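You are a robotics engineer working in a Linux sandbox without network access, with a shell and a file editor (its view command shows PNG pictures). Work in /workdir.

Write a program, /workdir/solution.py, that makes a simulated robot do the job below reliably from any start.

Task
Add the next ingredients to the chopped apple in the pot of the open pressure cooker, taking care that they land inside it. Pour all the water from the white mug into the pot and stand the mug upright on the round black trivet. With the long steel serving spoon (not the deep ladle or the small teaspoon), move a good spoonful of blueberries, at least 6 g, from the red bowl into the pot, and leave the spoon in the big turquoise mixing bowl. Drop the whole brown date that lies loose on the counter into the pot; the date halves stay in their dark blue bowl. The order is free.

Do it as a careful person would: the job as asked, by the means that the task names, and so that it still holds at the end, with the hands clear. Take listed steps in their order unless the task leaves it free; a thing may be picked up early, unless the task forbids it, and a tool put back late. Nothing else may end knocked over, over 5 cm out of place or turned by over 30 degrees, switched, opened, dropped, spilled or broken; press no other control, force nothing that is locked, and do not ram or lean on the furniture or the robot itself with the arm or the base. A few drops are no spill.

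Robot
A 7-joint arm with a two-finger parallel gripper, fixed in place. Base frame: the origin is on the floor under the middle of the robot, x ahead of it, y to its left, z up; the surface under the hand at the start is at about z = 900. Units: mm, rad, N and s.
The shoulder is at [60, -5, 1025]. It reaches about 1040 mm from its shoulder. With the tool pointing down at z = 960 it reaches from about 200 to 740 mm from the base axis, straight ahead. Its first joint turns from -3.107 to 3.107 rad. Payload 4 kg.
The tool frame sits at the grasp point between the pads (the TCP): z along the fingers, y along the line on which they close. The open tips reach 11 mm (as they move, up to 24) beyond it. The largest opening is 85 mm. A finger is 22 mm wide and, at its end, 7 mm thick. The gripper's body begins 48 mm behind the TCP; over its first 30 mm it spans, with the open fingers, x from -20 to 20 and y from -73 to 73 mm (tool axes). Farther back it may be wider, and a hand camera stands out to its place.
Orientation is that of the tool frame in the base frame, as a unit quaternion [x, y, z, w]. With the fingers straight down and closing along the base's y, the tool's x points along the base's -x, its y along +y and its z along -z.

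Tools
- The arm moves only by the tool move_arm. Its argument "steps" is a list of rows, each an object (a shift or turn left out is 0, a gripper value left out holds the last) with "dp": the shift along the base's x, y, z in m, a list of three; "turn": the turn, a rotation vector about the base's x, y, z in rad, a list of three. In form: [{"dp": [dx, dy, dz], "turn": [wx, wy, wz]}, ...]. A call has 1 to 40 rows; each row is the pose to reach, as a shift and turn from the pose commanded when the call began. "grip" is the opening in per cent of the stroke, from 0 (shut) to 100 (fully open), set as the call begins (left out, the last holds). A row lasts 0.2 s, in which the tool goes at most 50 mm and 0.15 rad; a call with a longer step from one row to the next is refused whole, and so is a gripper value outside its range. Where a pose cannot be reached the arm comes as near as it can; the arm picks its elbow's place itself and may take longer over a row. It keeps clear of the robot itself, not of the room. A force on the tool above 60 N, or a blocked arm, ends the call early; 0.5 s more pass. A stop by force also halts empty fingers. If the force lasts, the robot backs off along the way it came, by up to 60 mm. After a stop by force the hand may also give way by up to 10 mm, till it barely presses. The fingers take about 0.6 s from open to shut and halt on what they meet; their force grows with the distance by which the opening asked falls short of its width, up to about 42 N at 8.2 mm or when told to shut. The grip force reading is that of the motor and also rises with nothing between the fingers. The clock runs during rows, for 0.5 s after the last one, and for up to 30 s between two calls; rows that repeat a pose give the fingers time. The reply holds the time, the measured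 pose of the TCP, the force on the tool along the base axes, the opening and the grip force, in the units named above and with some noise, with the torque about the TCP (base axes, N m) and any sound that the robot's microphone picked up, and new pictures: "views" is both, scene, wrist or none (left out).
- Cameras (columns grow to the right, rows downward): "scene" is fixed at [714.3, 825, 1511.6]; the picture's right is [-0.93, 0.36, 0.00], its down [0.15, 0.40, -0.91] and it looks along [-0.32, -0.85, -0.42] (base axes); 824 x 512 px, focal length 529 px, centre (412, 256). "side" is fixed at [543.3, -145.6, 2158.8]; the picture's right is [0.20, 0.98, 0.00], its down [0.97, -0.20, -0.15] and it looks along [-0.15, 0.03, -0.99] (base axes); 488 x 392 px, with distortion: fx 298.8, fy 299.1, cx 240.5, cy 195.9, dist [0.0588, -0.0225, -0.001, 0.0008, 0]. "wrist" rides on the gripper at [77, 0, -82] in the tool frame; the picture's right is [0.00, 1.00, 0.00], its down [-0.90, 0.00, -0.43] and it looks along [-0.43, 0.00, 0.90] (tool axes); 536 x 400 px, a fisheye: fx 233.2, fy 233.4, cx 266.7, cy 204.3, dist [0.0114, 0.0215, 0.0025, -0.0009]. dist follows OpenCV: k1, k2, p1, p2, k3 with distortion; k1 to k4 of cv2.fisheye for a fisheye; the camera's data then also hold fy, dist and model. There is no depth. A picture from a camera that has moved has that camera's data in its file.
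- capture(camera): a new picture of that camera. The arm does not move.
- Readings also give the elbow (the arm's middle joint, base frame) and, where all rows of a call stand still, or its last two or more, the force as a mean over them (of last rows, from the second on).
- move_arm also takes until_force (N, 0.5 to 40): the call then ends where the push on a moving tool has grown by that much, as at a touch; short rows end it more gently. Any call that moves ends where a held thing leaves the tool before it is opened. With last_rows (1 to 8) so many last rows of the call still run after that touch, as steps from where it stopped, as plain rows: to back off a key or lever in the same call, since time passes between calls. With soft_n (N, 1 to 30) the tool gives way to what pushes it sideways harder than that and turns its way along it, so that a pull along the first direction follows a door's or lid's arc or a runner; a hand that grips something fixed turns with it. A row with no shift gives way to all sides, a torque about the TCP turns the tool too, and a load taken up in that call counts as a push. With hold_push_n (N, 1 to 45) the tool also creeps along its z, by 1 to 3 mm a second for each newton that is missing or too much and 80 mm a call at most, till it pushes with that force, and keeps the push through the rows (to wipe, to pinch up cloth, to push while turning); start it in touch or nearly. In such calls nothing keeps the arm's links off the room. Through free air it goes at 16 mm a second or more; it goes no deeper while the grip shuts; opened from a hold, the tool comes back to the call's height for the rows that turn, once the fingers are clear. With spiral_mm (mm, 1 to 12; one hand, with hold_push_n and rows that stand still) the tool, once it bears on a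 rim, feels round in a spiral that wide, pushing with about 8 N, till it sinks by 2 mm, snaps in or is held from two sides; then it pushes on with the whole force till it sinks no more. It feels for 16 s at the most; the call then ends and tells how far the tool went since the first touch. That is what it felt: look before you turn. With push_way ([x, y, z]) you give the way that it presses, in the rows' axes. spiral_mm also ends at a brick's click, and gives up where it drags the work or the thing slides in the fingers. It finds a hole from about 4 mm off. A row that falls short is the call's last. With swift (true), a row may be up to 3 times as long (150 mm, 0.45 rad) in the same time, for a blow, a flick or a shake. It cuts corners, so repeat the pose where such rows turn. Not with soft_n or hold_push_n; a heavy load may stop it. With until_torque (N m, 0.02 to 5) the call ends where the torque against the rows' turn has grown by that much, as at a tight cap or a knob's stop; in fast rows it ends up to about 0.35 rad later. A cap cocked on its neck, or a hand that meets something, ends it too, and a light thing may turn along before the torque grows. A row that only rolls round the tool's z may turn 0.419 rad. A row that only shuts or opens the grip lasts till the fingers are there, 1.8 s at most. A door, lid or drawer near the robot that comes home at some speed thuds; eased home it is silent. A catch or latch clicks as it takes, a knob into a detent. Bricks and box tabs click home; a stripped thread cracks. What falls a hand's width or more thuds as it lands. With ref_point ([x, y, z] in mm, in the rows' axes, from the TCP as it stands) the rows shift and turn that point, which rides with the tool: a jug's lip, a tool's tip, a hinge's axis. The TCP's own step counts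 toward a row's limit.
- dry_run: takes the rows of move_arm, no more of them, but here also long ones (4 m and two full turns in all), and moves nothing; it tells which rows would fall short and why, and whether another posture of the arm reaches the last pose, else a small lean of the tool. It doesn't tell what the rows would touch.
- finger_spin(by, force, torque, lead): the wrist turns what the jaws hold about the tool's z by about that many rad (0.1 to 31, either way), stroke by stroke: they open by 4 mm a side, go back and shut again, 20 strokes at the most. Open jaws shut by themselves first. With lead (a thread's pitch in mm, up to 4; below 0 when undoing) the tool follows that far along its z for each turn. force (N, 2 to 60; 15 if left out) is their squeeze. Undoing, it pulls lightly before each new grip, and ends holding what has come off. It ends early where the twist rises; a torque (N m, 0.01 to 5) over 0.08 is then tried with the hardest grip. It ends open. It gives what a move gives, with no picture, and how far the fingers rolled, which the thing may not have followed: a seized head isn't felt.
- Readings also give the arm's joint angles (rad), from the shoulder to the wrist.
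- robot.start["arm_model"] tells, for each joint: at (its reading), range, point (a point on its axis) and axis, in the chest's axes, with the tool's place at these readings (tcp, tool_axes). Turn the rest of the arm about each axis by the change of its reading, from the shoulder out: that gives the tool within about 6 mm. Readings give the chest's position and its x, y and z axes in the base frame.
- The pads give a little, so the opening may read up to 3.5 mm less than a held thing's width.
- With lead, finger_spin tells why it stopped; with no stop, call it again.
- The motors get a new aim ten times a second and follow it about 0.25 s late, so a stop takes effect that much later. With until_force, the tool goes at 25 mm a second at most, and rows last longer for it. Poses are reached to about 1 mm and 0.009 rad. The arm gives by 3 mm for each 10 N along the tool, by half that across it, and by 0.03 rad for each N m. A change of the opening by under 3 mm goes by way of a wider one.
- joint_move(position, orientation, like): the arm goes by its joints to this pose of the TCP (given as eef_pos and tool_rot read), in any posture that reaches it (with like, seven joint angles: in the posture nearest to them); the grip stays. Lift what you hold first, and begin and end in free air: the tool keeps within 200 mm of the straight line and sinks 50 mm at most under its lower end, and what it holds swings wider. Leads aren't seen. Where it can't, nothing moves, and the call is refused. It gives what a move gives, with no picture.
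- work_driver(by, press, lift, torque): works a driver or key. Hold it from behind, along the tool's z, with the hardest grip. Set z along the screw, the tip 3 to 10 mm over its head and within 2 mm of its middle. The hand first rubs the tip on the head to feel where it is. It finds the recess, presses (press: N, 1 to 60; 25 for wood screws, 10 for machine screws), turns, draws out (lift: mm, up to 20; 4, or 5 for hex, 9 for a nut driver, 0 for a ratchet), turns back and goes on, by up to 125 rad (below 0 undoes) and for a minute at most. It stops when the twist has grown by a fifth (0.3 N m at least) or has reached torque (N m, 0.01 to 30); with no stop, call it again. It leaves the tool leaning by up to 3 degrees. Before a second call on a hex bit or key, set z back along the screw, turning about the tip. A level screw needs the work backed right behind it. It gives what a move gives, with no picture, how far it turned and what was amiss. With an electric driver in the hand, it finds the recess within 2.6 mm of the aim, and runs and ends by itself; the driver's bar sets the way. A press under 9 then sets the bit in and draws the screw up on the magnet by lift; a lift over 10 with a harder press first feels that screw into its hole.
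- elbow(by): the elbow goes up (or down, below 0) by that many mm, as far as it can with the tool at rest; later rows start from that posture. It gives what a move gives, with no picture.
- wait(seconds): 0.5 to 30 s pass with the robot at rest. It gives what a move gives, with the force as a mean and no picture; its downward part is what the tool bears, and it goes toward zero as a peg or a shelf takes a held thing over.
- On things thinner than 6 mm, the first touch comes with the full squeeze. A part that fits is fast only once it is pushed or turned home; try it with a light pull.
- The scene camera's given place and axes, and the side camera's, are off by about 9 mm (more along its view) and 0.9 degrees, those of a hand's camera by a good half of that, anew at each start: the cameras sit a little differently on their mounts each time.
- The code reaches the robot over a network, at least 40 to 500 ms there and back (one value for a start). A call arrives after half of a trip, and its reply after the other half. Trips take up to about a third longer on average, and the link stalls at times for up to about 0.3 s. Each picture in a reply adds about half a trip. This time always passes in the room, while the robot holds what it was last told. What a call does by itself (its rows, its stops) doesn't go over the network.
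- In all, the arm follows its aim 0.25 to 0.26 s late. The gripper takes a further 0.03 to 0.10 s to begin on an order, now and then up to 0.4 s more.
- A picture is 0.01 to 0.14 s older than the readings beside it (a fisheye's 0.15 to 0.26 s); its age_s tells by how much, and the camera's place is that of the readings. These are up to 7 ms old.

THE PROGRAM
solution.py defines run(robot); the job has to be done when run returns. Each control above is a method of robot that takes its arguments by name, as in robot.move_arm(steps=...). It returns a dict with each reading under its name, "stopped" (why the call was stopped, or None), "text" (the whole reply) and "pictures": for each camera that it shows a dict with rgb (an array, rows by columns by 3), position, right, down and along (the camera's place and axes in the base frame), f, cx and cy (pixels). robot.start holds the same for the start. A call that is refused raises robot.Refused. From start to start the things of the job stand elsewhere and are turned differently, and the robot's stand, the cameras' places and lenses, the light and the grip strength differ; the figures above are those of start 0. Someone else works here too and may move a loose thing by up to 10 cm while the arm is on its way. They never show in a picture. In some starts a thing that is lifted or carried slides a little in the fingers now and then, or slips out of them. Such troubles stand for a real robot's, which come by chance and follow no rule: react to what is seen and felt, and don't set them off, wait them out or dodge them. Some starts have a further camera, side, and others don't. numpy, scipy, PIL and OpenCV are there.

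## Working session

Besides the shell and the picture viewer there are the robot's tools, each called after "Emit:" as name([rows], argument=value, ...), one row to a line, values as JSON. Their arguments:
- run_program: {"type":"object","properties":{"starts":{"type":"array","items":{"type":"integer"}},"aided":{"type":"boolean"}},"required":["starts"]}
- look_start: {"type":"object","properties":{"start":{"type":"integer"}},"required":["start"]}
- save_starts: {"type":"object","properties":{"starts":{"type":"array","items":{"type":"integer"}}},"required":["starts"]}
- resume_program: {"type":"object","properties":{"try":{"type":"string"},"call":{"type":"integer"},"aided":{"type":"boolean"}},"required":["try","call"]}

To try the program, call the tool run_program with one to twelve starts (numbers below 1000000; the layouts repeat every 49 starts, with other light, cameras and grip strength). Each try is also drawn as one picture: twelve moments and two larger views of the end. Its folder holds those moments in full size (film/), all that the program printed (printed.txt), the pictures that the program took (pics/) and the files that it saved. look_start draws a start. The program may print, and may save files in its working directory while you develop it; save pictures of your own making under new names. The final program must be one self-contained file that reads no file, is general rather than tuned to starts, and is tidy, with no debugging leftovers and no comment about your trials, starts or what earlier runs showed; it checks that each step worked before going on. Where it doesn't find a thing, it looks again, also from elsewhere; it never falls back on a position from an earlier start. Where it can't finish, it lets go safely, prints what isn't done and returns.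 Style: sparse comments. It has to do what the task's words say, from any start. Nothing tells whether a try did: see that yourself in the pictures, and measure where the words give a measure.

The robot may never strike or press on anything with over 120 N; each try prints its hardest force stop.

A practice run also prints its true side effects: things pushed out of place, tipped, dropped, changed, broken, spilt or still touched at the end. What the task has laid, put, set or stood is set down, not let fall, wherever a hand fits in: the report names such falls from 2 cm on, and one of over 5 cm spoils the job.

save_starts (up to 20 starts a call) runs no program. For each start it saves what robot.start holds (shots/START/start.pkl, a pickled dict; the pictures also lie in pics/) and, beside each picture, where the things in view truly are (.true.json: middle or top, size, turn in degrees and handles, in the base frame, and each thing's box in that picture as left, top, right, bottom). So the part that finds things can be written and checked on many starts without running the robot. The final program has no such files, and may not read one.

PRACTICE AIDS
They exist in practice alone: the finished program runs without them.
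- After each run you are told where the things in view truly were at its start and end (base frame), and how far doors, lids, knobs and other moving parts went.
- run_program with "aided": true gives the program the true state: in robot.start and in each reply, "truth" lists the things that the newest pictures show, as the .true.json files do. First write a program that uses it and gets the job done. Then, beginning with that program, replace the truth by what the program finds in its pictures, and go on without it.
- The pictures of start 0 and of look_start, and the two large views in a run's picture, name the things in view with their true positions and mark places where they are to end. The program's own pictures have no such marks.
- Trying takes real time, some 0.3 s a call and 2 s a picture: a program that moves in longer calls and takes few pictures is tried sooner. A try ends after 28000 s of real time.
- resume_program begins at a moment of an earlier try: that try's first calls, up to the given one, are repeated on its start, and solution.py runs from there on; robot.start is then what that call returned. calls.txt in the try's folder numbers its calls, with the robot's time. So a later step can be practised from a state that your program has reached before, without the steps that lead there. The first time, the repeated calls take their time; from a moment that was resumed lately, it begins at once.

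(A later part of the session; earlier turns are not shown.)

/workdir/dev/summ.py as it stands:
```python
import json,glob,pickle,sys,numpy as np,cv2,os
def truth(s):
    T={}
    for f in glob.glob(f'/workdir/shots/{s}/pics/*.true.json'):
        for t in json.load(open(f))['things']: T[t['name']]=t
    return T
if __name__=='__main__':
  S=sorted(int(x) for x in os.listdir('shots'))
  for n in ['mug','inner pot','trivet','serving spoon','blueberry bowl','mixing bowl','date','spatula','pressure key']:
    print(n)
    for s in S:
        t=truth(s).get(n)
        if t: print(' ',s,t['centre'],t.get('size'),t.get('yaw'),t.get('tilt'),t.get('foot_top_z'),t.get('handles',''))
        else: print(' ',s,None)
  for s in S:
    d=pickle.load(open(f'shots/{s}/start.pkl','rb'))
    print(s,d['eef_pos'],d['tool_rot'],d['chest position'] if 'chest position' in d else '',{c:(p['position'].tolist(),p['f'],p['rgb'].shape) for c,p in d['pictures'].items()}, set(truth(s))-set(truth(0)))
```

View /workdir/v/scene0.png

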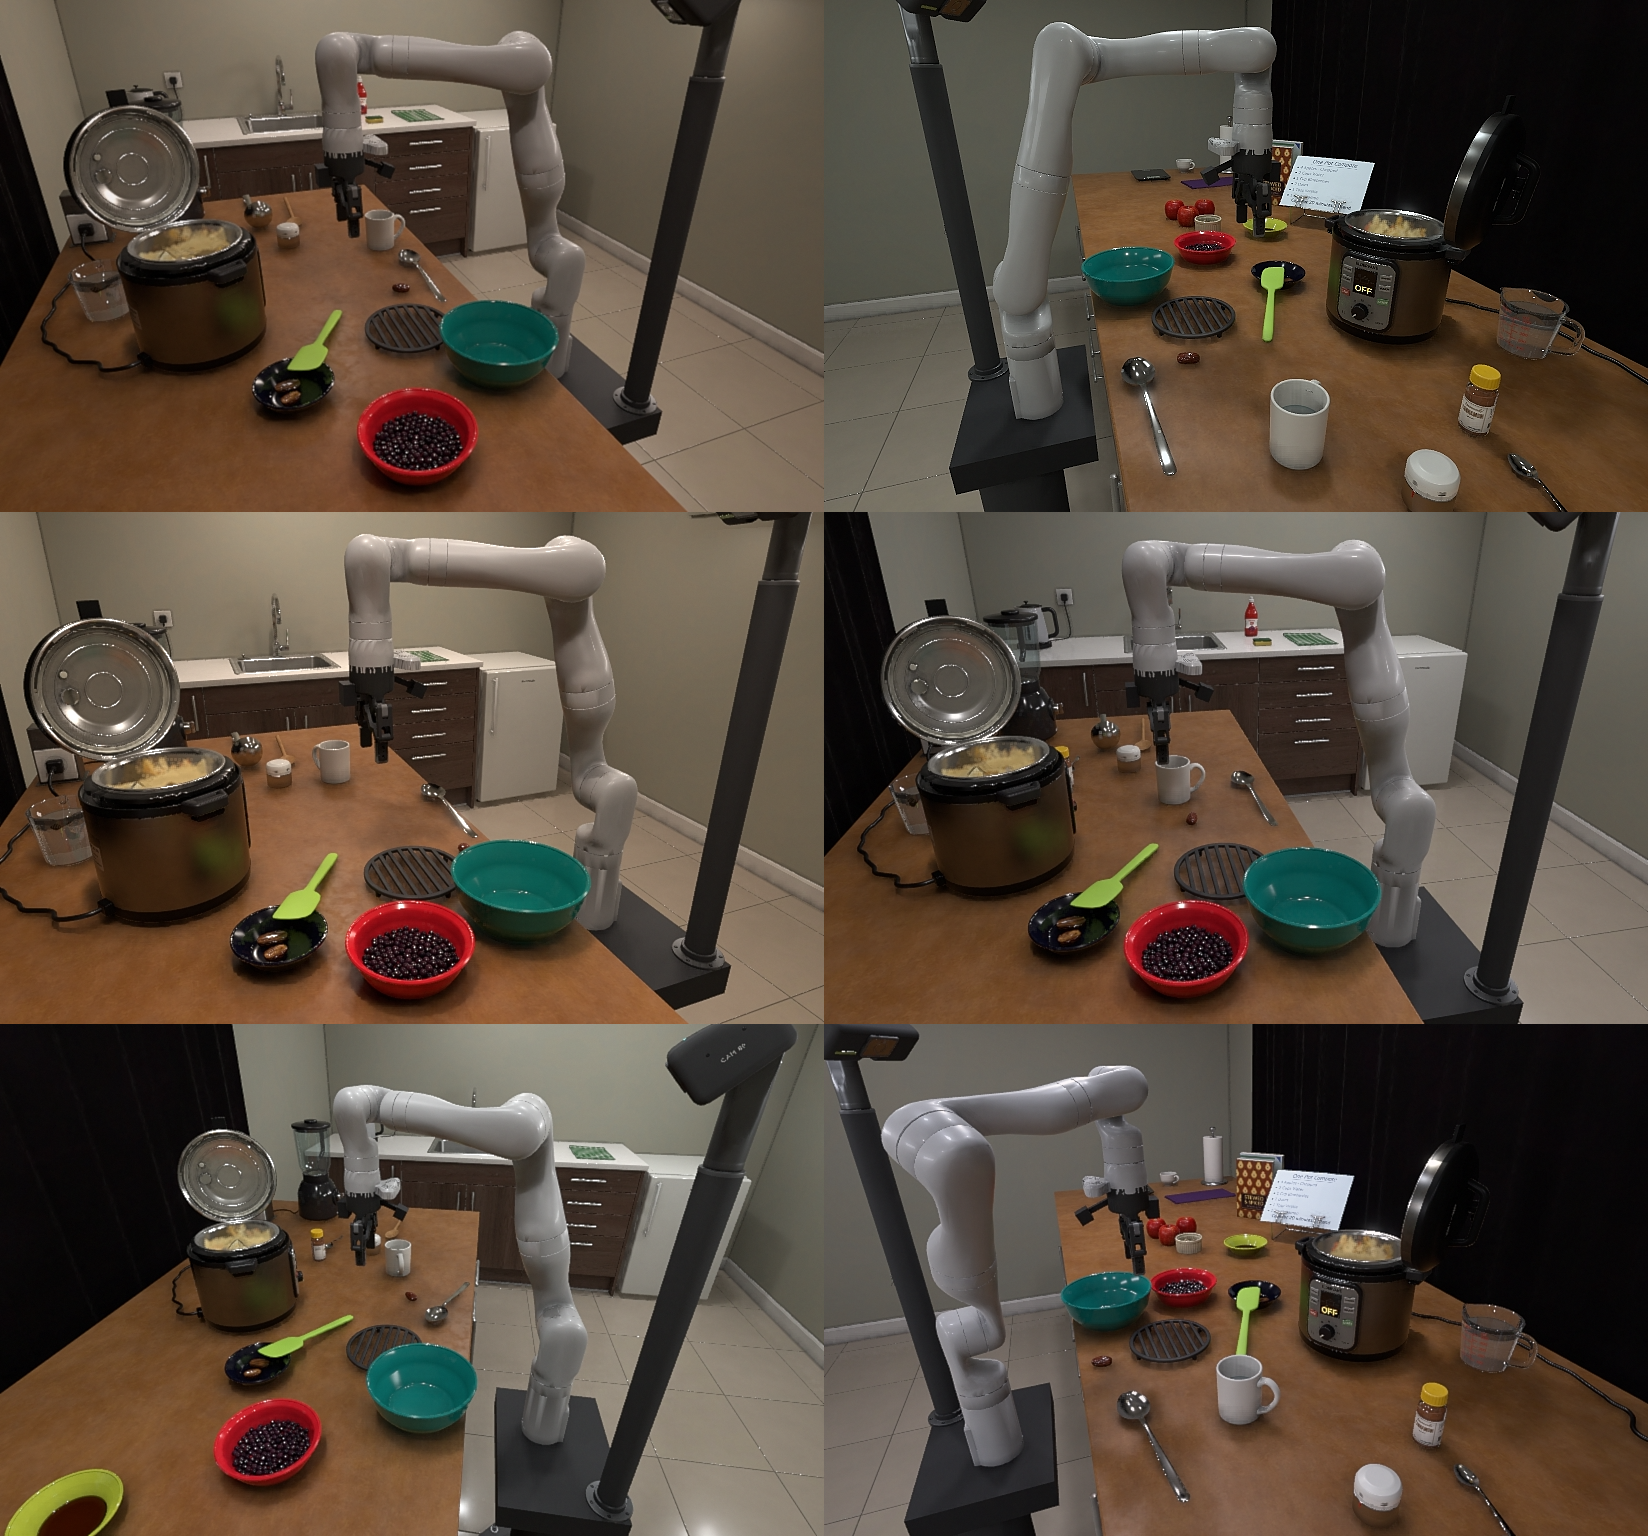

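View /workdir/v/scene6.png

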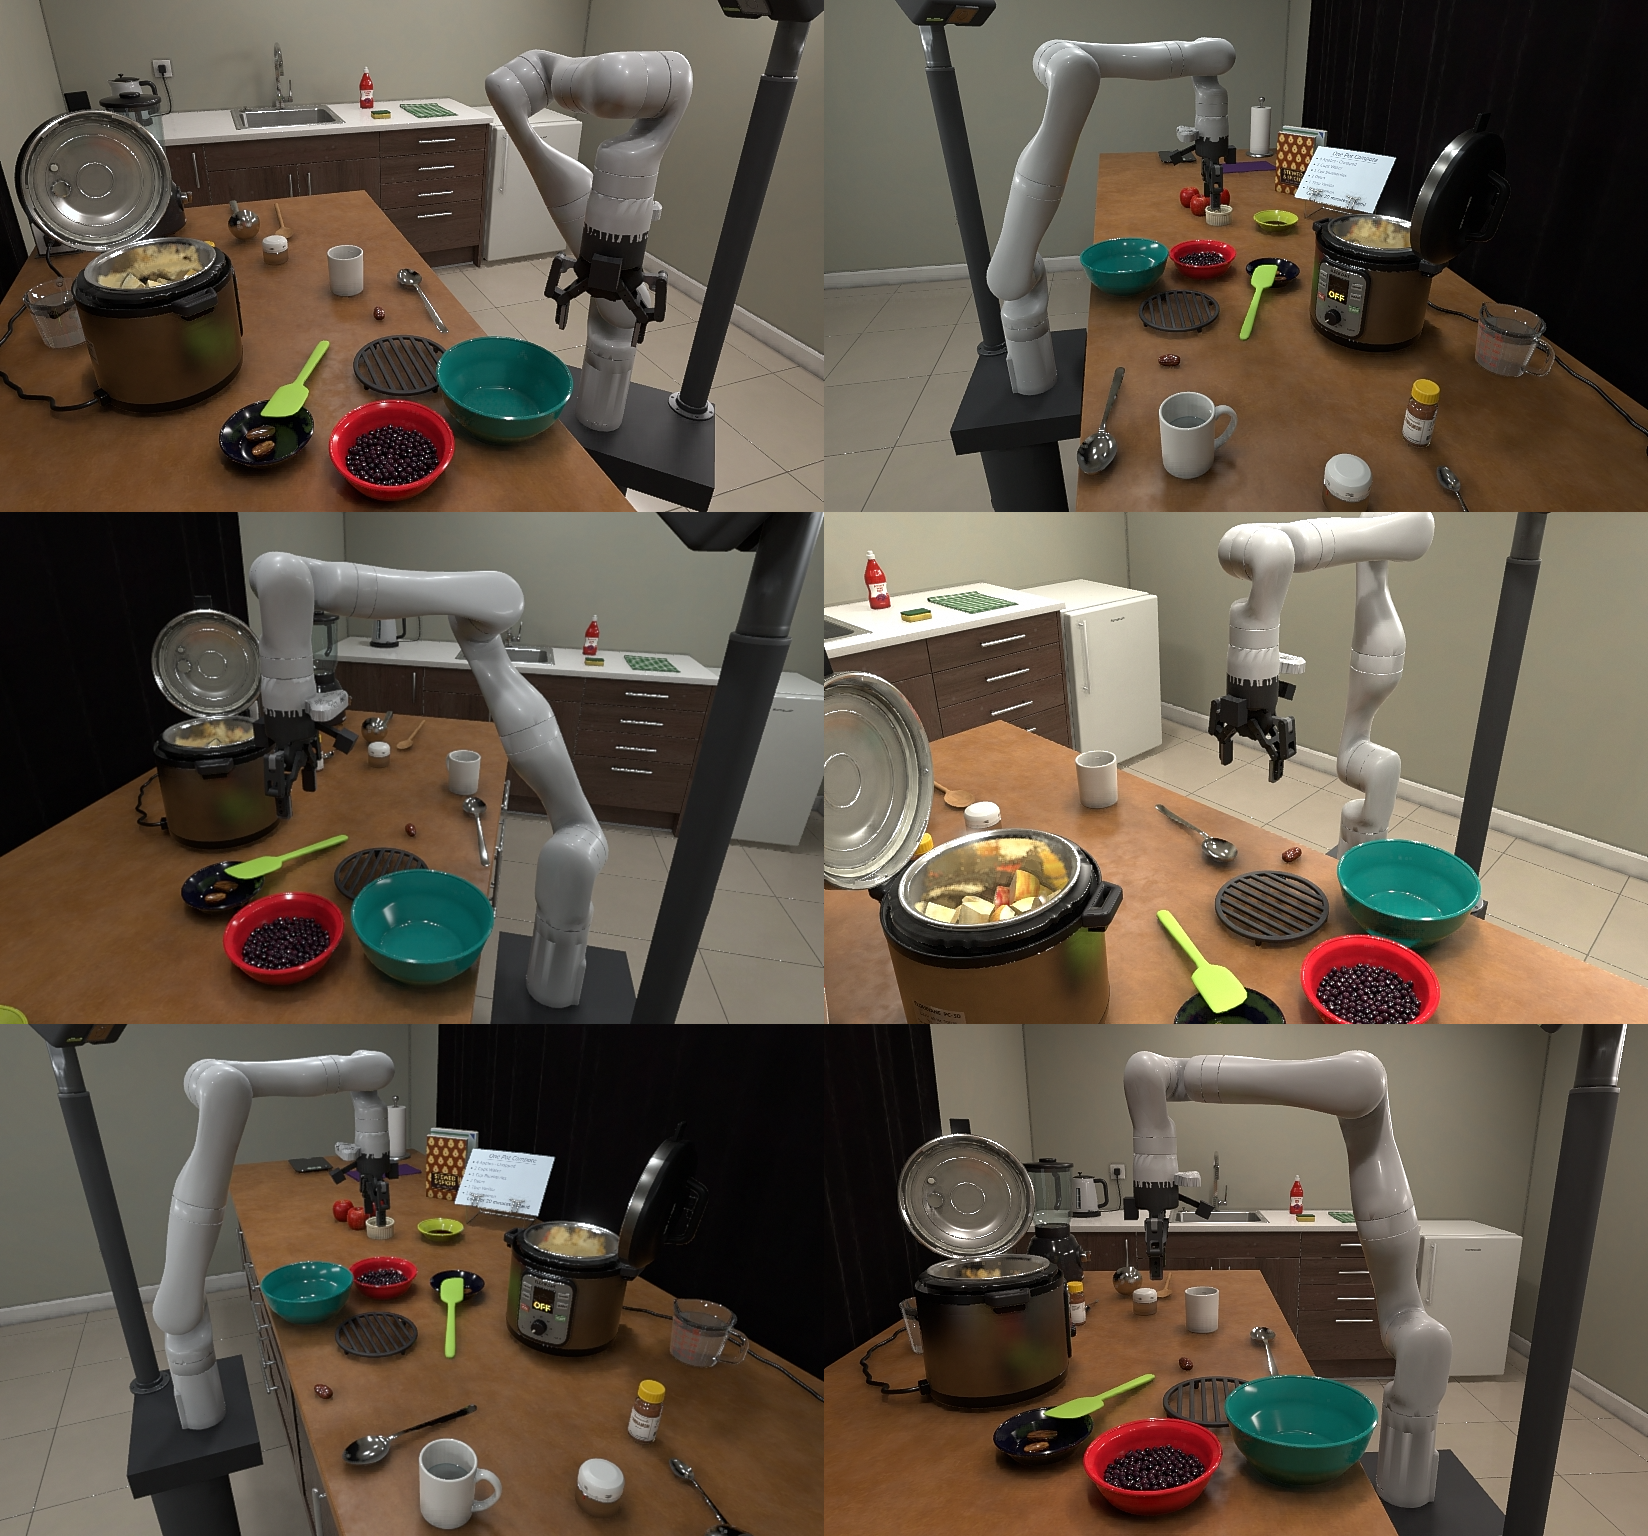

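View /workdir/v/side0.png

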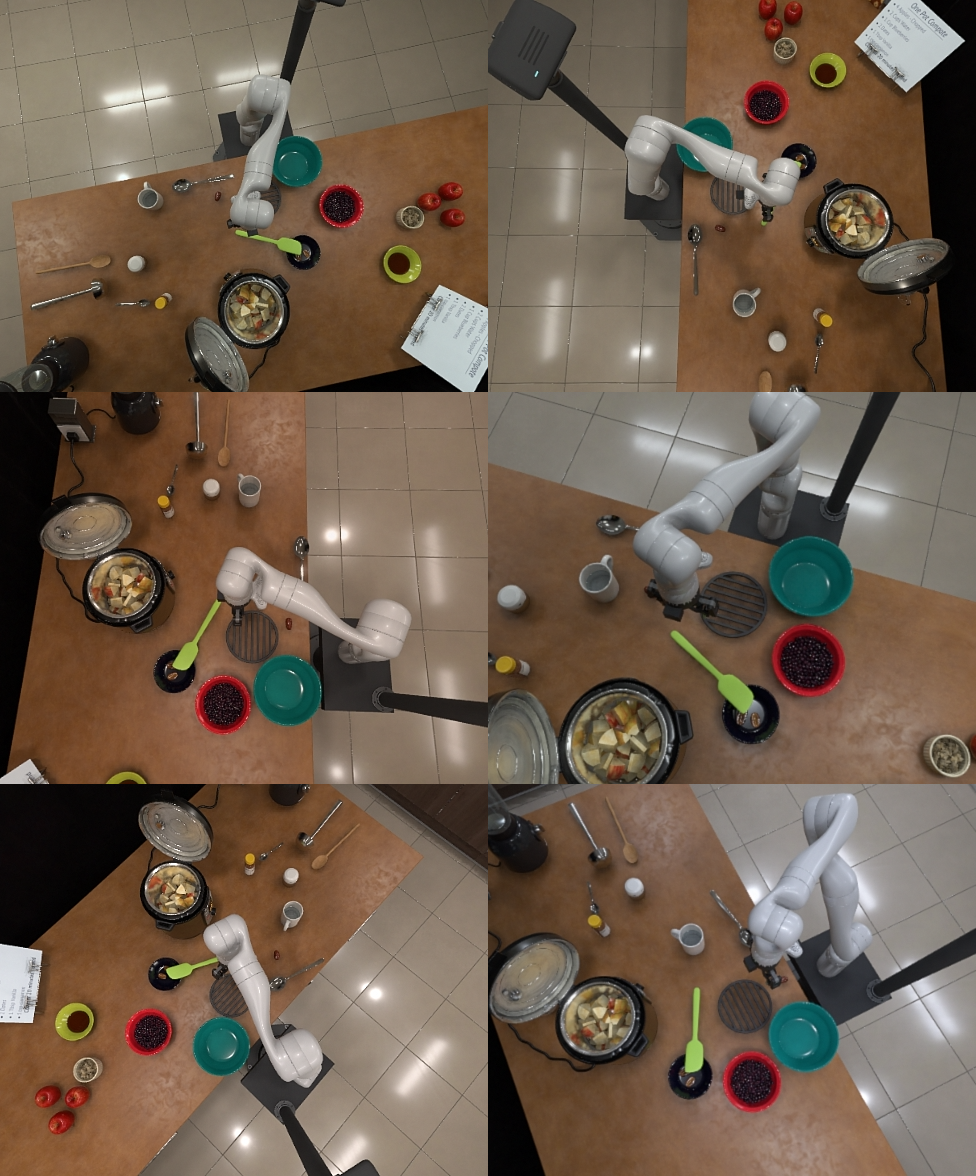

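View /workdir/v/wrist0.png

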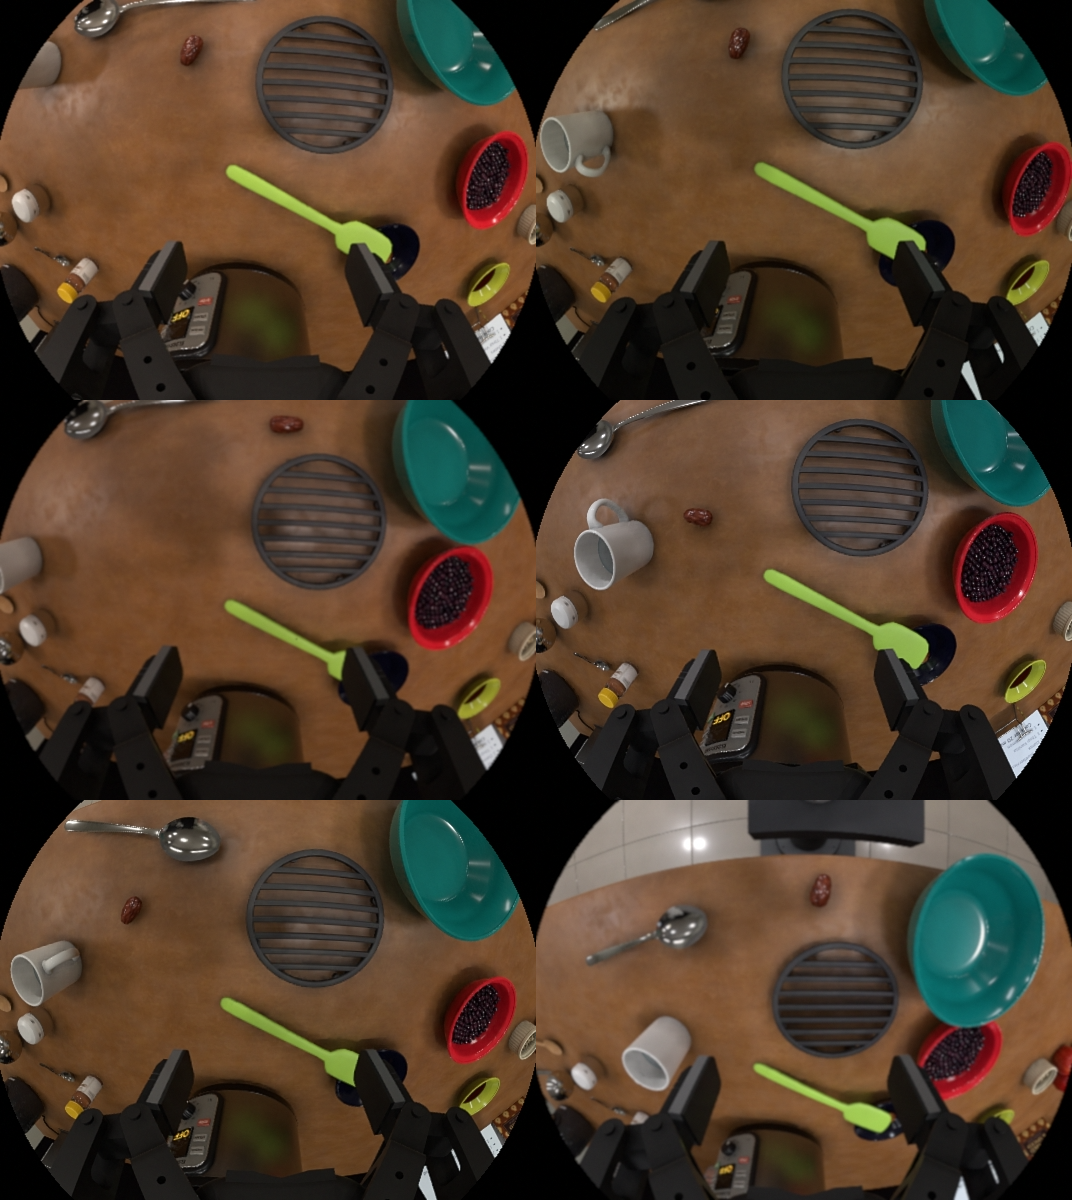

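Emit:
save_starts(starts=[20,21,22,23,24,25,26,27,28,29,30,31,32,33,34,35,36,37,38])

```text
shots/20: start.pkl, pics/000_scene.true.json, pics/000_wrist.true.json, pics/000_side.true.json
shots/21: start.pkl, pics/000_scene.true.json, pics/000_wrist.true.json, pics/000_side.true.json
shots/22: start.pkl, pics/000_scene.true.json, pics/000_wrist.true.json, pics/000_side.true.json
shots/23: start.pkl, pics/000_scene.true.json, pics/000_wrist.true.json, pics/000_side.true.json
shots/24: start.pkl, pics/000_scene.true.json, pics/000_wrist.true.json, pics/000_side.true.json
shots/25: start.pkl, pics/000_scene.true.json, pics/000_wrist.true.json, pics/000_side.true.json
shots/26: start.pkl, pics/000_scene.true.json, pics/000_wrist.true.json, pics/000_side.true.json
shots/27: start.pkl, pics/000_scene.true.json, pics/000_wrist.true.json, pics/000_side.true.json
shots/28: start.pkl, pics/000_scene.true.json, pics/000_wrist.true.json, pics/000_side.true.json
shots/29: start.pkl, pics/000_scene.true.json, pics/000_wrist.true.json, pics/000_side.true.json
shots/30: start.pkl, pics/000_scene.true.json, pics/000_wrist.true.json, pics/000_side.true.json
shots/31: start.pkl, pics/000_scene.true.json, pics/000_wrist.true.json, pics/000_side.true.json
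shots/32: start.pkl, pics/000_scene.true.json, pics/000_wrist.true.json, pics/000_side.true.json
shots/33: start.pkl, pics/000_scene.true.json, pics/000_wrist.true.json, pics/000_side.true.json
shots/34: start.pkl, pics/000_scene.true.json, pics/000_wrist.true.json, pics/000_side.true.json
shots/35: start.pkl, pics/000_scene.true.json, pics/000_wrist.true.json, pics/000_side.true.json
shots/36: start.pkl, pics/000_scene.true.json, pics/000_wrist.true.json, pics/000_side.true.json
shots/37: start.pkl, pics/000_scene.true.json, pics/000_wrist.true.json, pics/000_side.true.json
shots/38: start.pkl, pics/000_scene.true.json, pics/000_wrist.true.json, pics/000_side.true.json
```

```bash
cd /workdir; cat > dev/s2.py <<'E'
import sys; sys.path.insert(0,'dev')
from summ import *
for s in range(20,39):
    T=truth(s)
    def g(n,y=True):
        t=T.get(n)
        return 'None' if not t else '%4d,%4d'%tuple(t['centre'][:2])+(' @%4d'%t['yaw'] if y else '')
    print(s,'pot',g('inner pot'),'| mug',g('mug'),'| sp',g('serving spoon'),'| date',g('date',0),'| triv',g('trivet',0),'| red',g('blueberry bowl',0),'| mix',g('mixing bowl',0))
print([t for s in range(39) for n,t in truth(s).items() if n in('date bowl','date half')][:3])
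print(set(n for s in range(39) for n in truth(s)))
E
python3 dev/s2.py
```

```text
20 pot  782,-150 @ -57 | mug  379,-488 @ -59 | sp  260,-323 @  85 | date  377,-189 | triv  390, -30 | red  480, 190 | mix  280, 140
21 pot  782,-200 @ -57 | mug  411,-612 @ -83 | sp  270,-368 @  90 | date  404,-298 | triv  390, -80 | red  503, 235 | mix  280,  90
22 pot  782,-150 @ -57 | mug  434,-534 @ 132 | sp  224,-189 @ -98 | date  348,-245 | triv  390, -30 | red  522, 284 | mix  280, 140
23 pot  782,-150 @ -57 | mug  367,-552 @ -36 | sp  226,-190 @ -81 | date  460,-265 | triv  390, -30 | red  480, 190 | mix  280, 140
24 pot  782,-150 @ -57 | mug  349,-497 @  26 | sp  251,-287 @ -82 | date  386,-332 | triv  390, -30 | red  480, 190 | mix  280, 140
25 pot  782,-100 @ -57 | mug  388,-470 @ 165 | sp  252,-288 @  94 | date  342,-164 | triv  390,  20 | red  499, 335 | mix  280, 190
26 pot  782,-150 @ -57 | mug  408,-540 @  28 | sp  270,-250 @ -90 | date  403,-359 | triv  390, -30 | red  480, 190 | mix  280, 140
27 pot  782,-150 @ -57 | mug  422,-568 @ 180 | sp  300,-364 @ 113 | date  225, -33 | triv  390, -30 | red  480, 190 | mix  280, 140
28 pot  782,-150 @ -57 | mug  406,-522 @ 146 | sp  233,-187 @ -93 | date  384,-236 | triv  390, -30 | red  544, 281 | mix  280, 140
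29 pot  782,-150 @ -57 | mug  377,-376 @  95 | sp  270,-250 @ -90 | date  344,-254 | triv  390, -30 | red  502, 288 | mix  280, 140
30 pot  832,-150 @ -57 | mug  471,-277 @ 169 | sp  316,-390 @  67 | date  307,-209 | triv  440, -30 | red  530, 190 | mix  330, 140
31 pot  782,-100 @ -57 | mug  291,-444 @ -86 | sp  323,-190 @ 177 | date  346,-261 | triv  390,  20 | red  480, 240 | mix  280, 190
32 pot  782,-100 @ -57 | mug  357,-430 @ -66 | sp  319,-261 @-174 | date  262,-164 | triv  390,  20 | red  480, 240 | mix  280, 190
33 pot  782,-150 @ -57 | mug  408,-457 @ 157 | sp  270,-250 @ -90 | date  453,-278 | triv  390, -30 | red  480, 190 | mix  280, 140
34 pot  782,-150 @ -57 | mug  286,-498 @-110 | sp  312,-313 @ 159 | date  246, -32 | triv  390, -30 | red  480, 190 | mix  280, 140
35 pot  782,-150 @ -57 | mug  385,-494 @ 107 | sp  326,-279 @ 179 | date  324,-213 | triv  390, -30 | red  480, 190 | mix  280, 140
36 pot  832,-200 @ -57 | mug  465,-574 @-117 | sp  303,-392 @ 100 | date  480,-274 | triv  440, -80 | red  530, 140 | mix  330,  90
37 pot  782,-200 @ -57 | mug  386,-452 @  11 | sp  241,-432 @  99 | date  370,-285 | triv  343,-123 | red  480, 140 | mix  280,  90
38 pot  782,-150 @ -57 | mug  404,-465 @  96 | sp  239,-298 @  86 | date  356,-219 | triv  390, -30 | red  480, 190 | mix  280, 140
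[{'name': 'date bowl', 'centre': [693.0, 142.0, 919.0], 'size': [138.0, 136.0, 38.0], 'yaw': -90.0, 'tilt': 0, 'foot_top_z': [900.0, 938.0], 'box': [404, 256, 457, 286]}, {'name': 'date bowl', 'centre': [643.0, 92.0, 919.0], 'size': [138.0, 136.0, 38.0], 'yaw': -90.0, 'tilt': 0, 'foot_top_z': [900.0, 938.0], 'box': [422, 258, 476, 288]}, {'name': 'date half', 'centre': [653.0, 73.0, 912.0], 'size': [44.0, 26.0, 11.0], 'yaw': 0.0, 'tilt': 0, 'foot_top_z': [906.0, 917.0], 'box': [450, 277, 462, 280]}]
{'date bowl', 'trivet', 'spatula', 'warm key', 'steam key', 'pressure key', 'apple piece', 'serving spoon', 'mixing bowl', 'inner pot', 'start key', 'blueberry bowl', 'stop key', 'date half', 'minutes dial', 'date', 'mug', 'simmer key'}
```

```bash
cd /workdir; cat > dev/base.py <<'E'
import numpy as np, cv2, pickle, time
from scipy.spatial.transform import Rotation as Rot

Z = np.array([0., 0., 1.])
def unit(v):
    v = np.asarray(v, float); return v / np.linalg.norm(v)
def flat(a): return np.array([np.cos(a), np.sin(a), 0.])
def rot(v): return Rot.from_rotvec(v).as_matrix()
def rotvec(R): return Rot.from_matrix(R).as_rotvec()
def tool(heading, lean):
    s = flat(heading)
    z = s*np.sin(lean) - Z*np.cos(lean); x = s*np.cos(lean) + Z*np.sin(lean)
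    return np.column_stack([x, np.cross(z, x), z])

class Arm:
    def __init__(s, robot):
        s.robot = robot; s.r = robot.start; s.shots = []; s.log = []
        s.note(robot.start, 'start')
    def note(s, r, tag=''):
        s.r = r
        s.p = np.array(r['eef_pos']); s.R = Rot.from_quat(r['tool_rot']).as_matrix(); s.q = np.array(r['joint angles'])
        s.log.append((tag, {k: v for k, v in r.items() if k != 'pictures'}))
        if r.get('truth'): s.truth = r['truth']
        return r
    def path(s, poses, speed=45, spin=0.14, **kw):
        rows = []; p0, R0 = s.p, s.R; a, A = p0, R0
        for b, B in poses:
            b = np.asarray(b, float); w = rotvec(B @ A.T)
            n = max(1, int(np.ceil(max(np.linalg.norm(b-a)/speed, np.linalg.norm(w)/spin))))
            for t in np.arange(1, n+1)/n: rows.append((a+(b-a)*t, rot(w*t) @ A))
            a, A = b, B
        for i in range(0, len(rows), 40):
            steps = [dict(dp=((p-p0)/1000).tolist(), turn=rotvec(R @ R0.T).tolist()) for p, R in rows[i:i+40]]
            r = s.note(s.robot.move_arm(steps=steps, **kw), 'move')
            if r['stopped']: print('STOP', r['stopped']); break
            p0, R0 = rows[min(i+39, len(rows)-1)]
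        return s.r
    def go(s, p, R=None, **kw):
        R = s.R if R is None else R
        r = s.path([(p, R)], **kw)
        print('go', np.round(p), 'err', np.round(s.p-p, 1), np.round(np.linalg.norm(rotvec(R@s.R.T)), 3), 'q', s.q, 'F', r['wrist_force'], 'w', r['width'], 't', r['time_s'])
        return r
    def grip(s, g, n=1):
        return s.note(s.robot.move_arm(steps=[{}]*n, grip=g), 'grip')
    def shot(s, cam='wrist', tag=''):
        r = s.robot.capture(camera=cam)
        pic = dict(r['pictures'][cam]); pic.update(cam=cam, tag=tag, p=s.p, R=s.R, q=s.q, width=s.r['width'], truth=r.get('truth'))
        s.shots.append(pic); return pic
    def save(s):
        pickle.dump(dict(shots=s.shots, log=s.log, start=s.robot.start), open('data.pkl', 'wb'))
def thing(truth, name):
    if isinstance(truth, dict): truth = truth.get('things', truth)
    return next((t for t in truth if t['name'] == name), None)
E
cat > dev/t1.py <<'E'
def run(robot):
    import os
    print(os.getcwd(), os.path.exists('/workdir/dev'), type(robot.start['truth']), [m for m in dir(robot) if m[0] != '_'])
    A = Arm(robot); T = robot.start['truth']
    try:
        A.go([430, -100, 1250])
        print(A.r['text'])
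        A.path([(A.p, tool(np.pi/2, 0)), (A.p, tool(0, 0))]); print(A.q)
        print(A.r['text'])
        for h in (0.6, 0, -0.5, -1.0):
            A.go(np.array([60, 0, 1270]) + 400*flat(h), tool(h, 0.44)); A.shot()
        r = robot.capture(camera='scene'); print(r.keys(), r['text'])
        r = robot.dry_run(steps=[dict(dp=[0.3, -0.3, 0]), dict(dp=[0.6, -0.5, 0])]); print(r)
        r = robot.dry_run(steps=[dict(dp=[0.05, 0, 0])]); print(r)
        def look(c, h, el, d, tag):
            R = tool(h, 0.4436 + np.pi/2 - el)
            along = R @ np.array([-0.43, 0, 0.903])
            A.go(np.array(c) - along*d - R @ np.array([77, 0, -82.]), R); A.shot(tag=tag)
        c = thing(T, 'mug')['centre']
        look(c, -1.2, np.pi/2, 240, 'mug'); look(c, -1.5, 0.9, 230, 'mug')
        A.go(A.p + [0, 0, 120])
        c = thing(T, 'serving spoon')['centre']
        look(c, -1.57, np.pi/2+0.3, 240, 'spoon'); look(c, -0.3, np.pi/2+0.3, 220, 'spoon'); look(np.array(c)+[0,-60,0], 0, np.pi/2+0.4, 160, 'spoon')
        A.go(A.p + [0, 0, 150])
        look(thing(T, 'trivet')['centre'], 0, np.pi/2, 260, 'trivet')
        look(thing(T, 'blueberry bowl')['centre'], 0.5, np.pi/2, 190, 'red')
        A.go(A.p + [0, 0, 100])
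        look(thing(T, 'mixing bowl')['centre'], 0.5, np.pi/2+0.3, 240, 'mix')
        A.go([560, -100, 1300], tool(-0.2, 0.7)); A.shot(tag='pot')
        A.go([700, -130, 1260], tool(-0.2, 0.9)); A.shot(tag='pot'); A.shot('scene')
        A.go([500, -100, 1260], tool(-0.2, 0.5))
        for g in (50, 25, 0):
            print(A.grip(g)['text']); A.shot(tag='grip')
    finally:
        A.save()
E
cat dev/base.py dev/t1.py > solution.py
```

```text
(no output)
```

Emit:
run_program(starts=[0], aided=true)

```text
start 0: the program ran to its end; ended at 47 s after 44 calls; force stops 0; side effects: none; picture: runs/003_start0/film.png
truly, at the start (base frame, mm): mug middle [292.0, -472.0, 947.0], turned -175.0 degrees; inner pot middle [782.0, -150.0, 1056.0], turned -57.0 degrees; trivet middle [390.0, -30.0, 909.0], turned -90.0 degrees; serving spoon middle [270.0, -250.0, 911.0], turned -90.0 degrees; blueberry bowl middle [493.0, 284.0, 928.0], turned -93.0 degrees; mixing bowl middle [280.0, 140.0, 943.0], turned -90.0 degrees; date middle [344.0, -203.0, 910.0], turned 154.0 degrees; pressure key middle [659.0, -186.0, 1053.0], slid to -0.0 (shut 0.0, open 2.0); steam key middle [659.0, -186.0, 1032.0], slid to -0.0 (shut 0.0, open 2.0); stop key middle [659.0, -186.0, 1004.0], slid to -0.0 (shut 0.0, open 2.0); spatula middle [567.0, -35.0, 927.0], turned 64.0 degrees; apple piece middle [715.0, -126.0, 1047.0], turned -58.0 degrees; apple piece middle [717.0, -178.0, 1040.0], turned 76.0 degrees; apple piece middle [735.0, -176.0, 1057.0], turned 129.0 degrees; minutes dial middle [669.0, -225.0, 976.0], turned to 0.0 degrees (shut 0.0, open 270.0); apple piece middle [741.0, -105.0, 1031.0], turned -137.0 degrees
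truly, at the end (base frame, mm): mug middle [292.0, -472.0, 947.0], turned -175.0 degrees; inner pot middle [782.0, -150.0, 1056.0], turned -57.0 degrees; trivet middle [390.0, -30.0, 909.0], turned -90.0 degrees; serving spoon middle [270.0, -250.0, 911.0], turned -90.0 degrees; blueberry bowl middle [493.0, 284.0, 928.0], turned -93.0 degrees; mixing bowl middle [280.0, 140.0, 943.0], turned -90.0 degrees; date middle [344.0, -203.0, 910.0], turned 154.0 degrees; pressure key middle [659.0, -186.0, 1053.0], slid to -0.0 (shut 0.0, open 2.0); steam key middle [659.0, -186.0, 1032.0], slid to -0.0 (shut 0.0, open 2.0); apple piece middle [715.0, -126.0, 1047.0], turned -58.0 degrees; stop key middle [659.0, -186.0, 1004.0], slid to -0.0 (shut 0.0, open 2.0); apple piece middle [735.0, -176.0, 1057.0], turned 129.0 degrees; apple piece middle [717.0, -178.0, 1040.0], turned 76.0 degrees; apple piece middle [752.0, -95.0, 1050.0], turned -147.0 degrees; apple piece middle [751.0, -144.0, 1055.0], turned -113.0 degrees; apple piece middle [741.0, -105.0, 1031.0], turned -137.0 degrees
truly, parts that move: pressure key slides from 0 (shut) to 2 (open) mm: -0 at the start, -0 to -0 on the way, -0 at the end; steam key slides from 0 (shut) to 2 (open) mm: -0 at the start, -0 to -0 on the way, -0 at the end; stop key slides from 0 (shut) to 2 (open) mm: -0 at the start, -0 to -0 on the way, -0 at the end; minutes dial turns from 0 (shut) to 270 (open) degrees: 0 at the start, 0 to 0 on the way, 0 at the end; dial turns from 0 (shut) to 355 (open) degrees: 0 at the start, 0 to 0 on the way, 0 at the end
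.927  1.576 -0.033] F [-0.1, -0.2, 1.2] w 85.0 t 25.0
go [ 258. -310. 1123.] err [-0.1 -0.2  1. ] 0.003 q [ 1.126 -0.737  1.199  1.52   0.703  1.813  0.19 ] F [0.5, 0.4, 0.4] w 85.0 t 26.7
go [ 356.  -30. 1062.] err [ 0.8 -0.3 -0.5] 0.009 q [ 0.96  -0.51   0.621  2.178  0.52   1.014 -0.539] F [0.4, 1.2, -0.1] w 85.0 t 28.7
go [ 463.  268. 1011.] err [-1.   0.8 -0.1] 0.008 q [ 1.22   0.197  0.721  1.909 -0.195  0.641  0.096] F [0.7, -0.6, 0.5] w 85.0 t 31.2
go [ 462.  268. 1111.] err [0.6 0.1 0.4] 0.007 q [ 1.307  0.098  0.78   1.67  -0.07   0.949 -0.014] F [-0.1, 0.1, 0.8] w 85.0 t 32.7
go [ 286.  143. 1080.] err [ 0.6 -1.4  0.6] 0.007 q [ 1.384 -0.293  0.579  1.957  0.215  1.295 -0.356] F [-0.4, -0.3, 0.7] w 85.0 t 34.3
go [ 560 -100 1300] err [-1.8  1.6 -1.6] 0.013 q [ 1.529 -0.192  1.438  1.276  0.358  1.215 -0.232] F [-0.6, 0.4, 0.3] w 85.0 t 38.0
go [ 700 -130 1260] err [ 0.5 -1.1  1.6] 0.009 q [ 2.117 -0.394  1.932  1.302  0.698  0.834 -0.431] F [0.2, 0.5, 0.3] w 85.0 t 40.5
go [ 500 -100 1260] err [ 2.  -0.5 -1. ] 0.013 q [ 1.34  -0.194  1.29   1.333  0.297  1.356 -0.197] F [0.1, 0.3, -0.9] w 85.0 t 42.6
time_s: 43.8
eef_pos: [501.8, -100.0, 1259.1]
tool_rot: [0.963, -0.097, 0.25, 0.027]
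wrist_force: [0.3, -0.2, -0.1]
mean force: [-0.04, 0.15, -0.12]
moment: [0.0, -0.02, 0.01]
width: 43.1
finger_force: 0.0
joint angles: [1.349, -0.192, 1.302, 1.328, 0.293, 1.361, -0.192]
elbow: [55.0, -76.4, 1440.8]
joints allow a turn about the tool's z of: [2.967, -3.84]
chest position: [0.0, 0.1, 1024.9]
chest axes: [[1.0, 0.0, 0.0], [0.0, 1.0, 0.0], [0.0, 0.0, 1.0]]
time_s: 45.1
eef_pos: [501.8, -100.0, 1259.1]
tool_rot: [0.963, -0.097, 0.25, 0.027]
wrist_force: [0.3, 0.3, -0.1]
mean force: [-0.32, 0.14, -0.14]
moment: [0.01, 0.0, 0.0]
width: 21.0
finger_force: 0.0
joint angles: [1.349, -0.192, 1.304, 1.328, 0.293, 1.361, -0.192]
elbow: [55.0, -76.4, 1440.8]
joints allow a turn about the tool's z of: [2.967, -3.84]
chest position: [0.0, 0.1, 1024.9]
chest axes: [[1.0, 0.0, 0.0], [0.0, 1.0, 0.0], [0.0, 0.0, 1.0]]
time_s: 46.4
eef_pos: [501.8, -100.0, 1259.1]
tool_rot: [0.963, -0.097, 0.25, 0.027]
wrist_force: [0.3, -0.4, -0.8]
mean force: [0.06, -0.08, -0.28]
moment: [0.03, 0.03, 0.01]
width: 0.0
finger_force: 33.2
joint angles: [1.349, -0.192, 1.304, 1.328, 0.293, 1.361, -0.192]
elbow: [55.0, -76.4, 1440.8]
joints allow a turn about the tool's z of: [2.967, -3.84]
chest position: [0.0, 0.1, 1024.9]
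chest axes: [[1.0, 0.0, 0.0], [0.0, 1.0, 0.0], [0.0, 0.0, 1.0]]
```

```bash
cd /workdir; ls runs/003_start0 runs/003_start0/pics | head -60; head -c 5000 runs/003_start0/printed.txt; head -5 runs/003_start0/calls.txt
```

```text
runs/003_start0:
calls.txt
data.pkl
film
film.png
pics
printed.txt
solution.py

runs/003_start0/pics:
000_scene.json
000_scene.png
000_side.json
000_side.png
000_wrist.json
000_wrist.png
004_wrist.json
004_wrist.png
007_wrist.json
007_wrist.png
009_wrist.json
009_wrist.png
012_wrist.json
012_wrist.png
013_scene.json
013_scene.png
017_wrist.json
017_wrist.png
020_wrist.json
020_wrist.png
023_wrist.json
023_wrist.png
026_wrist.json
026_wrist.png
028_wrist.json
028_wrist.png
032_wrist.json
032_wrist.png
034_wrist.json
034_wrist.png
038_wrist.json
038_wrist.png
040_wrist.json
040_wrist.png
043_wrist.json
043_wrist.png
044_scene.json
044_scene.png
047_wrist.json
047_wrist.png
049_wrist.json
049_wrist.png
052_wrist.json
052_wrist.png
/workdir/runs/003_start0 True <class 'list'> ['Refused', 'start']
go [ 430 -100 1250] err [-1.4  1.1  0.1] 0.004 q [ 0.051  0.222  0.473  0.958 -0.11   1.979 -2.775] F [-0.3, -0.4, 0.8] w 85.0 t 1.2
time_s: 1.2
eef_pos: [428.6, -98.9, 1250.1]
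tool_rot: [0.0, 1.0, -0.001, 0.002]
wrist_force: [-0.3, -0.4, 0.8]
moment: [-0.02, 0.04, 0.02]
width: 85.0
finger_force: 0.1
joint angles: [0.051, 0.222, 0.473, 0.958, -0.11, 1.979, -2.775]
elbow: [156.5, -1.9, 1432.2]
joints allow a turn about the tool's z of: [0.349, -6.109]
chest position: [0.1, 0.1, 1024.9]
chest axes: [[1.0, 0.0, -0.0001], [0.0, 1.0, 0.0], [0.0001, 0.0, 1.0]]
[ 0.478  0.356  1.314  0.963 -0.391  2.051 -3.06 ]
time_s: 3.3
eef_pos: [429.8, -99.2, 1250.5]
tool_rot: [0.271, 0.962, 0.001, 0.0]
wrist_force: [-0.2, -0.1, -0.5]
moment: [-0.03, 0.04, -0.02]
width: 85.0
finger_force: 0.1
joint angles: [0.478, 0.356, 1.314, 0.963, -0.391, 2.051, -3.06]
elbow: [200.8, 61.9, 1418.2]
out of reach, approached as far as the arm can: row 5 (row 5: joint 6, 7 at its end (1 is at the shoulder); short by 0.0 mm and 0.105 rad)
joints allow a turn about the tool's z of: [0.0, -6.283]
chest position: [0.0, 0.1, 1024.9]
chest axes: [[1.0, 0.0, 0.0], [0.0, 1.0, 0.0], [0.0, 0.0, 1.0]]
go [ 390.  226. 1270.] err [  39.8 -325.3  -19.6] 2.023 q [ 0.476  0.356  1.311  0.963 -0.391  2.051 -3.06 ] F [-1.0, -0.3, 1.0] w 85.0 t 4.2
go [ 460.    0. 1270.] err [-30.2 -99.4 -19.5] 2.596 q [ 0.476  0.356  1.314  0.963 -0.391  2.051 -3.068] F [-0.5, 0.5, 0.3] w 85.0 t 5.2
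go [ 411. -192. 1270.] err [ 18.4  92.3 -20.2] 3.075 q [ 0.485  0.363  1.34   0.969 -0.403  2.053 -3.065] F [0.0, 0.7, -0.3] w 85.0 t 6.3
go [ 276. -337. 1270.] err [ 0.9 -0.2 -0.4] 0.01 q [ 0.644 -0.346  1.059  1.312  0.524  1.595 -0.433] F [0.1, 0.5, -1.0] w 85.0 t 11.2
dict_keys(['stopped', 'text', 'taken', 'truth', 'pictures']) taken
{'stopped': None, 'text': 'would fall short: row 1, 2 (row 1: joint 4 at its end (1 is at the shoulder); short by 173.0 mm and 0.0 rad; no clear posture reaches the last pose from here)', 'would fall short': 'row 1, 2 (row 1: joint 4 at its end (1 is at the shoulder); short by 173.0 mm and 0.0 rad; no clear posture reaches the last pose from here)', 'truth': [{'name': 'mug', 'centre': [292.0, -472.0, 947.0], 'size': [116.0, 78.0, 95.0], 'yaw': -175.0, 'tilt': 0, 'foot_top_z': [900.0, 995.0], 'handles': [[239.0, -476.0, 955.0]]}, {'name': 'inner pot', 'centre': [782.0, -150.0, 1056.0], 'size': [199.0, 199.0, 137.0], 'yaw': -57.0, 'tilt': 0, 'foot_top_z': [988.0, 1125.0]}, {'name': 'trivet', 'centre': [390.0, -30.0, 909.0], 'size': [180.0, 180.0, 18.0], 'yaw': -90.0, 'tilt': 0, 'foot_top_z': [900.0, 918.0]}, {'name': 'serving spoon', 'centre': [270.0, -250.0, 911.0], 'size': [268.0, 57.0, 21.0], 'yaw': -90.0, 'tilt': 0, 'foot_top_z': [900.0, 922.0], 'handles': [[270.0, -213.0, 910.0]]}, {'name': 'blueberry bowl', 'centre': [493.0, 284.0, 928.0], 'size': [177.0, 174.0, 55.0], 'yaw': -93.0, 'tilt': 0, 'foot_top_z': [900.0, 955.0]}, {'name': 'mixing bowl', 'centre': [280.0, 140.0, 943.0], 'size': [212.0, 209.0, 86.0], 'yaw': -90.0, 'tilt': 0, 'foot_top_z': [900.0, 986.0]}, {'name': 'date', 'centre': [344.0, -203.0, 910.0], 'size': [42.0, 25.0, 19.0], 'yaw': 154.0, 'tilt': 0, 'foot_top_z': [900.0, 919.0]}], 'pictures': {}}
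{'stopped': None, 'text': 'every row is in reach', 'every row is in reach': '', 'truth': [{'name': 'mug', 'centre': [292.0, -472.0, 947.0], 'size': [116.0, 78.0, 95.0], 'yaw': -175.0, 'tilt': 0, 'foot_top_z': [900.0, 995.0], 'handles': [[239.0, -476.0, 955.0]]}, {'name': 'inner pot', 'centre': [782.0, -150.0, 1056.0], 'size': [199.0, 199.0, 137.0], 'yaw': -57.0, 'tilt': 0, 'foot_top_z': [988.0, 1125.0]}, {'name': 'trivet', 'centre': [390.0, -30.0, 909.0], 'size': [180.0, 180.0, 18.0], 'yaw': -90.0, 'tilt': 0, 'foot_top_z': [900.0, 918.0]}, {'name': 'serving spoon', 'centre': [270.0, -250.0, 911.0], 'size': [268.0, 57.0, 21.0], 'yaw': -90.0, 'tilt': 0, 'foot_top_z': [900.0, 922.0], 'handles': [[270.0, -213.0, 910.0]]}, {'name': 'blueberry bowl', 'centre': [493.0, 284.0, 928.0], 'size': [177.0, 174.0, 55.0], 'yaw': -93.0, 'tilt': 0, 'foot_top_z': [900.0, 955.0]}, {'name': 'mixing bowl', 'centre': [280.0, 140.0, 943.0], 'size': [212.0, 209.0, 86.0], 'yaw': -90.0, 'tilt': 0, 'foot_top_z': [900.0, 986.0]}, {'name': 'date', 'centre': [344.0, -203.0, 910.0], 'size': [42.0, 25.0, 19.0], 'yaw': 154.0, 'tilt': 0, 'foot_top_z': [900.0, 919.0]}], 'pictures': {}}
go [ 280. -440. 1080.] err [-0.9  0.1  1.1] 0.005 q [ 0.956 -0.422  1.635  1.728  0.712  1.045 -0.691] F [0.7, 0.1, 0.3] w 85.0 t 13.6
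go [ 285. -369. 1022.] err [-0.3 -0.5 -0.9] 0.008 q [ 0.314  0.255  0.894  2.501  1.901  0.721 -2.724] F [-0.8, 0.5, -0.8] w 85.0 t 16.7
go [ 284. -370. 1141.] err [ 0.8  0.1 -1.1] 0.007 q [ 0.546 -0.192  0.84   2.251  1.456  1.121 -1.986] F [0.0, -0.5, 0.7] w 85.0 t 18.4
go [ 270. -257. 1048.] err [-0.3 -0.1  1. ] 0.005 q [ 0.874 -0.349  1.318  1.897  0.49   1.302 -1.258] F [-0.3, 0.0, 1.3] w1 1.2 s move_arm
2 3.3 s move_arm
3 4.2 s move_arm
4 4.3 s capture
5 5.2 s move_arm
```

```bash
cd /workdir; cat > dev/mont.py <<'E'
import sys,cv2,numpy as np
def mont(ims,out,cols=3,scale=1.0,labels=None):
    ims=[cv2.imread(i) if isinstance(i,str) else i for i in ims]
    ims=[cv2.cvtColor(i,cv2.COLOR_GRAY2BGR) if i.ndim==2 else i for i in ims]
    if scale!=1: ims=[cv2.resize(i,None,fx=scale,fy=scale,interpolation=cv2.INTER_AREA if scale<1 else cv2.INTER_CUBIC) for i in ims]
    h,w=max(i.shape[0] for i in ims),max(i.shape[1] for i in ims)
    rows=(len(ims)+cols-1)//cols
    M=np.zeros((h*rows,w*cols,3),np.uint8)
    for j,i in enumerate(ims):
        M[j//cols*h:j//cols*h+i.shape[0],j%cols*w:j%cols*w+i.shape[1]]=i
        if labels: cv2.putText(M,str(labels[j]),(j%cols*w+3,j//cols*h+14),0,0.45,(0,255,255),1)
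    cv2.imwrite(out,M)
if __name__=='__main__':
    import os
    mont(sys.argv[4:],sys.argv[1],int(sys.argv[2]),float(sys.argv[3]),[os.path.basename(f)[:-4] for f in sys.argv[4:]])
E
P=runs/003_start0/pics; python3 dev/mont.py v/a.png 3 1 $P/0{12,17,20,23,26,28,32,34,38,40,43,52}_wrist.png
```

```text
(no output)
```

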